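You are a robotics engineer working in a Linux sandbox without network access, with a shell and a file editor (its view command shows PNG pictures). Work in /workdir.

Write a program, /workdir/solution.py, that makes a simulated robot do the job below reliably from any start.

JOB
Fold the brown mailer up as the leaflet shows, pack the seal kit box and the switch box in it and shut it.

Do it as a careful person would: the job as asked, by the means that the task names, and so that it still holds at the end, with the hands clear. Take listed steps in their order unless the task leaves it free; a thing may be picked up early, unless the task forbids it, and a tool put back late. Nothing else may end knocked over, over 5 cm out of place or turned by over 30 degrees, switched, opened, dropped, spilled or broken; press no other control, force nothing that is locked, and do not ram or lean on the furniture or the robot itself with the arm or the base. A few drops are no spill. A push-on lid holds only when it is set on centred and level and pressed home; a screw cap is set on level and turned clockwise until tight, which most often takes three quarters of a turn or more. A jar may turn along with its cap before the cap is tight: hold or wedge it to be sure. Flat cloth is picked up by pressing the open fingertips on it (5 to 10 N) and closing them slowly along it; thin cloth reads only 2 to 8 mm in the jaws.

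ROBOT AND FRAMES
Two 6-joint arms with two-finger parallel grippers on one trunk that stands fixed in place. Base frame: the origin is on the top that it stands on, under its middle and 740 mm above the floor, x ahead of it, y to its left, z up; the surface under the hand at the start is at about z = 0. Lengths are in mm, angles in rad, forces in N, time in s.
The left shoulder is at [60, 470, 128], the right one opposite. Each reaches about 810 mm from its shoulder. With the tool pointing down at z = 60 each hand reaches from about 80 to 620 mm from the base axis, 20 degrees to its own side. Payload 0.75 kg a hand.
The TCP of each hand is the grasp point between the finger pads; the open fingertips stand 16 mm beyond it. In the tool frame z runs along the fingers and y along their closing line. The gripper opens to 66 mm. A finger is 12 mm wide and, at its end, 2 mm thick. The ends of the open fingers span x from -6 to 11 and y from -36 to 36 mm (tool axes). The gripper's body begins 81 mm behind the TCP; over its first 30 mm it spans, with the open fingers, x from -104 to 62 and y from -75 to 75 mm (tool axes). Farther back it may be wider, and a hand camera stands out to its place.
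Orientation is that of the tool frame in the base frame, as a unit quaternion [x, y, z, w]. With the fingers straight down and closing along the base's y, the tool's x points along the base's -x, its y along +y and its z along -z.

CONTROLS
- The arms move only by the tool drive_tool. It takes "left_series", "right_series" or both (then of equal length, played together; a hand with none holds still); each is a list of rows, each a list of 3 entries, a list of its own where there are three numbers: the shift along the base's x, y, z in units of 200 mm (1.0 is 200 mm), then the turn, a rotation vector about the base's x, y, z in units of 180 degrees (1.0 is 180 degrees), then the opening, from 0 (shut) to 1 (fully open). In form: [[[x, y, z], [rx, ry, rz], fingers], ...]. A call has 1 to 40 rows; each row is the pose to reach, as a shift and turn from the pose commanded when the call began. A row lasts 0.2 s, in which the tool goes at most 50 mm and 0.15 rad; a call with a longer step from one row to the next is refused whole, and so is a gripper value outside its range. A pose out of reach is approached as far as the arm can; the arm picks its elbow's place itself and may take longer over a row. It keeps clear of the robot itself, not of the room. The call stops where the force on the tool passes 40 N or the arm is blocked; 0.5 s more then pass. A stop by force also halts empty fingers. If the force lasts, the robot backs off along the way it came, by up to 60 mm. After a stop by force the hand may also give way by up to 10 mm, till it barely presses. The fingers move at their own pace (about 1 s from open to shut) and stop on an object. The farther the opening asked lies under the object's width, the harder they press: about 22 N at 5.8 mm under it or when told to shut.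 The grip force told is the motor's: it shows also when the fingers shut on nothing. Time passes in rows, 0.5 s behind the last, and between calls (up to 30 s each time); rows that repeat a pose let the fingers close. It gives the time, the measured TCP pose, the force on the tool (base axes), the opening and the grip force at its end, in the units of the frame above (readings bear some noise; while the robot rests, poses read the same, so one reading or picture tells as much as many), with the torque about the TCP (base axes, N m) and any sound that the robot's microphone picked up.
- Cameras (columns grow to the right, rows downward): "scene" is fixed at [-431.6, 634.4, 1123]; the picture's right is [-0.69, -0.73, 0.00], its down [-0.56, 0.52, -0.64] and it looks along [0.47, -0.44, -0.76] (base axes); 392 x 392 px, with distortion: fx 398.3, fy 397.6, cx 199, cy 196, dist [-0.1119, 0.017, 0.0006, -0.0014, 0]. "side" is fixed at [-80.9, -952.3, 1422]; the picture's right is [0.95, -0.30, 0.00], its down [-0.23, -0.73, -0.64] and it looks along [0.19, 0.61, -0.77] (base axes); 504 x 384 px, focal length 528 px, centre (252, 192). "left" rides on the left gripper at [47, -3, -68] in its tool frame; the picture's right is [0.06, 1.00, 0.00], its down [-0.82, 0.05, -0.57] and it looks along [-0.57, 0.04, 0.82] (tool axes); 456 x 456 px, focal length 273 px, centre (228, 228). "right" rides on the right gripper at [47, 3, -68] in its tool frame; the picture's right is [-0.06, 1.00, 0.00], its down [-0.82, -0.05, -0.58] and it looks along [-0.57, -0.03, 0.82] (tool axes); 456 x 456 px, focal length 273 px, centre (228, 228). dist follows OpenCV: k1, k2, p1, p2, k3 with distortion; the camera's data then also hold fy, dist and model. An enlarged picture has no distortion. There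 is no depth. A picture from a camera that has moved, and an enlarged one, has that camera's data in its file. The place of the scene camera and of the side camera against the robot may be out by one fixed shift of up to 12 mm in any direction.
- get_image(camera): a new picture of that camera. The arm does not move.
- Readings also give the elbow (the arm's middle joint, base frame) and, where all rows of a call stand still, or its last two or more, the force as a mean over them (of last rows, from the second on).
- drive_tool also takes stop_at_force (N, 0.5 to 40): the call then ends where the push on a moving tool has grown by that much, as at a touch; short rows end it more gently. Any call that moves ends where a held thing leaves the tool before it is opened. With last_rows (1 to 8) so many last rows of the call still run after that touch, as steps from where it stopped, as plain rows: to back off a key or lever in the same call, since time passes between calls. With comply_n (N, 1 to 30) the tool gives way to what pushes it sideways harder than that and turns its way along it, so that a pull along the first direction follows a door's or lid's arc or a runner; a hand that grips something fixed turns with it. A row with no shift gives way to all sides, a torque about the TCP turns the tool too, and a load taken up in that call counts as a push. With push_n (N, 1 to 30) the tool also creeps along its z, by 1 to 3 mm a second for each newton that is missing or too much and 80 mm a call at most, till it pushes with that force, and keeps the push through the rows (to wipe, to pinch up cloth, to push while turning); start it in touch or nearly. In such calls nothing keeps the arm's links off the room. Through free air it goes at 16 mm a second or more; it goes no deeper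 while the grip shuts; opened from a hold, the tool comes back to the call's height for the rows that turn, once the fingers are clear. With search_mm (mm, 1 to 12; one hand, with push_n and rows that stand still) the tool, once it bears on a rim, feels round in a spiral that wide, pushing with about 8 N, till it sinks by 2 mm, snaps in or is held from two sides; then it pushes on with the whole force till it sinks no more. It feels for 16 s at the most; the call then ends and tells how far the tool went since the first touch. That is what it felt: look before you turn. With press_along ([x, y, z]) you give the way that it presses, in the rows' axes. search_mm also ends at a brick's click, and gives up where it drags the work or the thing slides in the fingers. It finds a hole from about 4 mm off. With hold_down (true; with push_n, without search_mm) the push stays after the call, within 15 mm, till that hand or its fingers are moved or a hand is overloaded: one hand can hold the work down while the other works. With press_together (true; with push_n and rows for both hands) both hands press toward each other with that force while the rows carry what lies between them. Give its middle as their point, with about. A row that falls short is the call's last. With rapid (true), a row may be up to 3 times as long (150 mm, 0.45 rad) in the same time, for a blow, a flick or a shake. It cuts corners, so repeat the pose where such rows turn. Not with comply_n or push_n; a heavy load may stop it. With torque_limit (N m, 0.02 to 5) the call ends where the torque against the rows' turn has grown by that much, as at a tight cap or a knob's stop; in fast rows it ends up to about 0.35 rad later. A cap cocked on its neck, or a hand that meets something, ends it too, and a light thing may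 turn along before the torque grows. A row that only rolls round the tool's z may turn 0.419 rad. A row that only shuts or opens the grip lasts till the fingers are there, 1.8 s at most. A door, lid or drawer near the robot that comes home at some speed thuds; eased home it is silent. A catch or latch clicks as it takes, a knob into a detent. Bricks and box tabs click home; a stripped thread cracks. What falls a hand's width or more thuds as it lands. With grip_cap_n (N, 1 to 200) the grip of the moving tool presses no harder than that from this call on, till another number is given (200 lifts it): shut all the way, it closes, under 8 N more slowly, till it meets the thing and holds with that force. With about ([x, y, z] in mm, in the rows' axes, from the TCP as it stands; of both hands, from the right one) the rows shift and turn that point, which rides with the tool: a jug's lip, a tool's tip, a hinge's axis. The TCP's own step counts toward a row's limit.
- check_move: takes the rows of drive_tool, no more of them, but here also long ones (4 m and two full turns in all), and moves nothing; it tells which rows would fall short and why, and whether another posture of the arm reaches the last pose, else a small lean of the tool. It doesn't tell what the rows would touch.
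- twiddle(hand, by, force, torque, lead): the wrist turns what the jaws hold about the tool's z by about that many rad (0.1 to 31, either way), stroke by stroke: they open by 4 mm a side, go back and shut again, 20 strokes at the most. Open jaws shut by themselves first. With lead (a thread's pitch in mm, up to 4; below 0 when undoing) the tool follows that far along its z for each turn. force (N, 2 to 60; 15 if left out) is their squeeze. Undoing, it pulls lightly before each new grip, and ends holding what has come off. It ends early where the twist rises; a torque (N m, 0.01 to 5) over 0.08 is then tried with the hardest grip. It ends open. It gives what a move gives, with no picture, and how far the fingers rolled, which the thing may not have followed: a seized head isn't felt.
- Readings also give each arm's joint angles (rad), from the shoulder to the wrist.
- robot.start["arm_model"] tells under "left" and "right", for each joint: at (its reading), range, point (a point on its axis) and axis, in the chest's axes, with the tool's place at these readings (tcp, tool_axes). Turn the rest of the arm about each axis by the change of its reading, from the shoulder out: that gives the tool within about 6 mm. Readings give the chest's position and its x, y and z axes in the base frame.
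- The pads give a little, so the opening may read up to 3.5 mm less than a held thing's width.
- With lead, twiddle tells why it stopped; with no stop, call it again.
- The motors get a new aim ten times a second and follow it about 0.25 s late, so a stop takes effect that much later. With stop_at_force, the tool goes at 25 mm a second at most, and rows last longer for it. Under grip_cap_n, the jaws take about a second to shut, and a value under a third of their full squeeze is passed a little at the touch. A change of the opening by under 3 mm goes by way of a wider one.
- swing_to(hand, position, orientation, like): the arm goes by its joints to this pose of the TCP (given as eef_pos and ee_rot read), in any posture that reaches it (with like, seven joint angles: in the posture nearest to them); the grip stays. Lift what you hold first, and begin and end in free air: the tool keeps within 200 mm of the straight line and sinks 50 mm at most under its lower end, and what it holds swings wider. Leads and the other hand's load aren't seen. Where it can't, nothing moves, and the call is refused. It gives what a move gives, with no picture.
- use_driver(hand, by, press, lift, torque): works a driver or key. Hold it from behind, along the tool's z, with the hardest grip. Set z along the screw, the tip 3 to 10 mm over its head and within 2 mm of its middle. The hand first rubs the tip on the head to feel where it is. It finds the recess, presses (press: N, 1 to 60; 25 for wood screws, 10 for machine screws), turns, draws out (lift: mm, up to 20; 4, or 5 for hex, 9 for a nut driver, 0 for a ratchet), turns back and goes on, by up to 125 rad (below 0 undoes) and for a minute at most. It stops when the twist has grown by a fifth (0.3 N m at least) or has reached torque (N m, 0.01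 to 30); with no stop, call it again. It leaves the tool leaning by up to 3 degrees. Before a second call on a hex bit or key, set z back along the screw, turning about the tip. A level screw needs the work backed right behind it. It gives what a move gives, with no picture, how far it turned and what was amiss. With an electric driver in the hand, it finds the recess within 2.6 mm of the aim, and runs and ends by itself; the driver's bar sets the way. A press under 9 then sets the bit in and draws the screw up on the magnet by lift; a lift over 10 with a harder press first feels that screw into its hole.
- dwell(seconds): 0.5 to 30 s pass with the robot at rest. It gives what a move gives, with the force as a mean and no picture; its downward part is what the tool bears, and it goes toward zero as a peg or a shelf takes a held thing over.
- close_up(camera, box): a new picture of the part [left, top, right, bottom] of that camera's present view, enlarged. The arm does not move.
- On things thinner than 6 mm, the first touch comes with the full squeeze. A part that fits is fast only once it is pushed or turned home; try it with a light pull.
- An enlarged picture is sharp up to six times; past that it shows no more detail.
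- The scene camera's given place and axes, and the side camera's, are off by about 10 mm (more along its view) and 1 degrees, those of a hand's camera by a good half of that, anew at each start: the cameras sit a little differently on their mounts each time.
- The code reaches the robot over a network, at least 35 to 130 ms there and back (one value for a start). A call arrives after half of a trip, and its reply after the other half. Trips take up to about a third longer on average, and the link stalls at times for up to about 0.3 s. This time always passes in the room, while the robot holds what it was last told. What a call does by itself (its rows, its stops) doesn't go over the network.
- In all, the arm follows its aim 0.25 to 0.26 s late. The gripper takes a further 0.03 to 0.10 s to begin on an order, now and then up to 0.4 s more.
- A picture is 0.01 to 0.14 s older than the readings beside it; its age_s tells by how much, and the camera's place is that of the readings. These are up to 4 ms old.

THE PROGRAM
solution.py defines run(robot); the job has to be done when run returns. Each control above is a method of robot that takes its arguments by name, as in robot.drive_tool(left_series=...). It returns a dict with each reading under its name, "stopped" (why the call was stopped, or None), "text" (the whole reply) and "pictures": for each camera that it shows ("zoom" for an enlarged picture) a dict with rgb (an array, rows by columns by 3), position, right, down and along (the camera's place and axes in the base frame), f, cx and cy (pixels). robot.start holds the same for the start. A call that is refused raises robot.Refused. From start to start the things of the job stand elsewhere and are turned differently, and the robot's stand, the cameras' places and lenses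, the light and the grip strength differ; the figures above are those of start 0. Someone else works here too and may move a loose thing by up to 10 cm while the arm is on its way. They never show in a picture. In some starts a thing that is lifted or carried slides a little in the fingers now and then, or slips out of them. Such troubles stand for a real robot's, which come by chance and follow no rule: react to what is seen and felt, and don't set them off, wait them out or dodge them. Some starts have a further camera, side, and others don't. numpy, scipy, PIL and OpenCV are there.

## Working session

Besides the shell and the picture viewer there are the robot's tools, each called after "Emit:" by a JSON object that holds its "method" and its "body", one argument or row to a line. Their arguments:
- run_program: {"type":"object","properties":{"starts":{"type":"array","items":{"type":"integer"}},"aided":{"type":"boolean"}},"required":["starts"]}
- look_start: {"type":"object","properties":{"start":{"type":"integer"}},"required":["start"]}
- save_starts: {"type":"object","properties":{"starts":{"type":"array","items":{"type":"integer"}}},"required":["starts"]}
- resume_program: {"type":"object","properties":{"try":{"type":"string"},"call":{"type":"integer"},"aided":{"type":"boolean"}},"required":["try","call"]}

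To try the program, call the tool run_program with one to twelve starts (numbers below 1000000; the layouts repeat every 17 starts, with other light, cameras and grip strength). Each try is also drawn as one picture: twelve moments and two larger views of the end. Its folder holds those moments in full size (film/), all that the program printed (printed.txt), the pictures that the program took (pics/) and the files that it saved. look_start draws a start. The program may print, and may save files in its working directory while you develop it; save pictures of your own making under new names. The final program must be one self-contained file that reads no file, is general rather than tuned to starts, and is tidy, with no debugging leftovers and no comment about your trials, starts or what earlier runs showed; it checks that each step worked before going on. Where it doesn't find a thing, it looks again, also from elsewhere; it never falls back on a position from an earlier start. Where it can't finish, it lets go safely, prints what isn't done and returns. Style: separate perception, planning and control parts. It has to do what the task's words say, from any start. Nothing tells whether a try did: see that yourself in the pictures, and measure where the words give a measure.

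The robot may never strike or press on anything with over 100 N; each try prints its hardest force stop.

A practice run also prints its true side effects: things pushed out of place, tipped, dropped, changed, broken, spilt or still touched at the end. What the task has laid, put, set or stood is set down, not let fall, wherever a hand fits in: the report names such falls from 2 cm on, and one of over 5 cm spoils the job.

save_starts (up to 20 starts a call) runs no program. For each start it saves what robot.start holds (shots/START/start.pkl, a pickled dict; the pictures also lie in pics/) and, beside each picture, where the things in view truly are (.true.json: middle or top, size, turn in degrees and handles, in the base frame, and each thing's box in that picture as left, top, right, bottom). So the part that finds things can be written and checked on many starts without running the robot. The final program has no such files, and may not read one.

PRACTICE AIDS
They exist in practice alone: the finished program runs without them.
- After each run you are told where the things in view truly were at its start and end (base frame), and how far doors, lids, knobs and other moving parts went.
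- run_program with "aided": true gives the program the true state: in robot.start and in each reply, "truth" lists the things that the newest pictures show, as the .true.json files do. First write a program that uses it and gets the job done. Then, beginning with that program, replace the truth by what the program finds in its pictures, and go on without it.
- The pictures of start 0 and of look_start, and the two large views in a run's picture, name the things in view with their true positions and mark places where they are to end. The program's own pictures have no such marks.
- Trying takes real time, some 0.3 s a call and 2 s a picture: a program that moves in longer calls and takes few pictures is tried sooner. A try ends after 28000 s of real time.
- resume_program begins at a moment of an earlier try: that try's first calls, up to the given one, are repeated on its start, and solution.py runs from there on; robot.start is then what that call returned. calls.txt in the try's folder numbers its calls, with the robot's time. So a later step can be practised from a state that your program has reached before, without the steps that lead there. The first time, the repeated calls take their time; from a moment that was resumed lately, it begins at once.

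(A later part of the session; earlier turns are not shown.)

View /workdir/view/a.png

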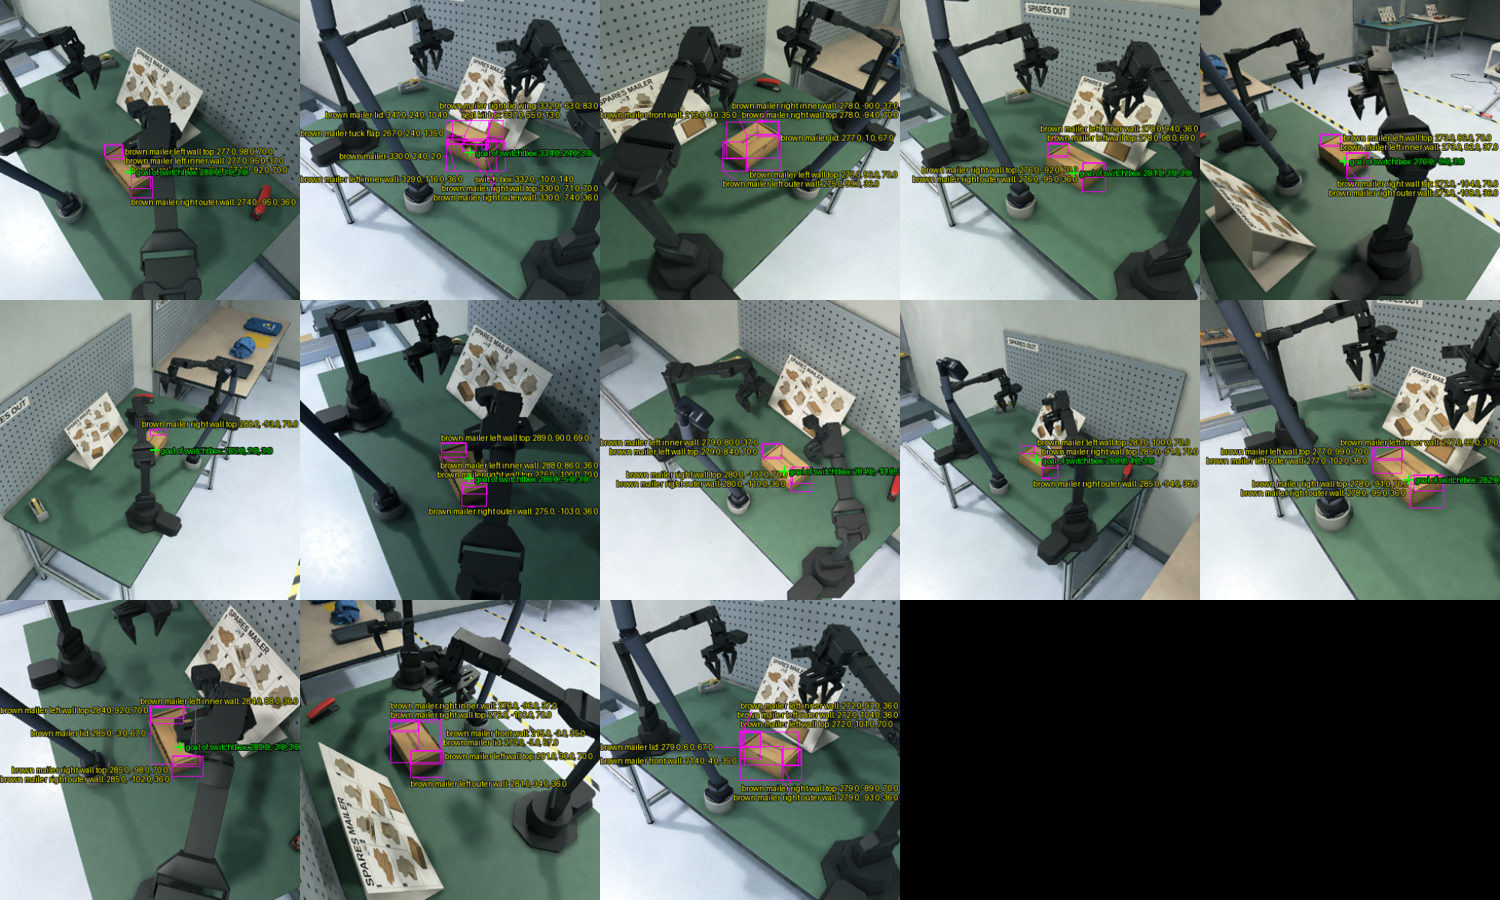

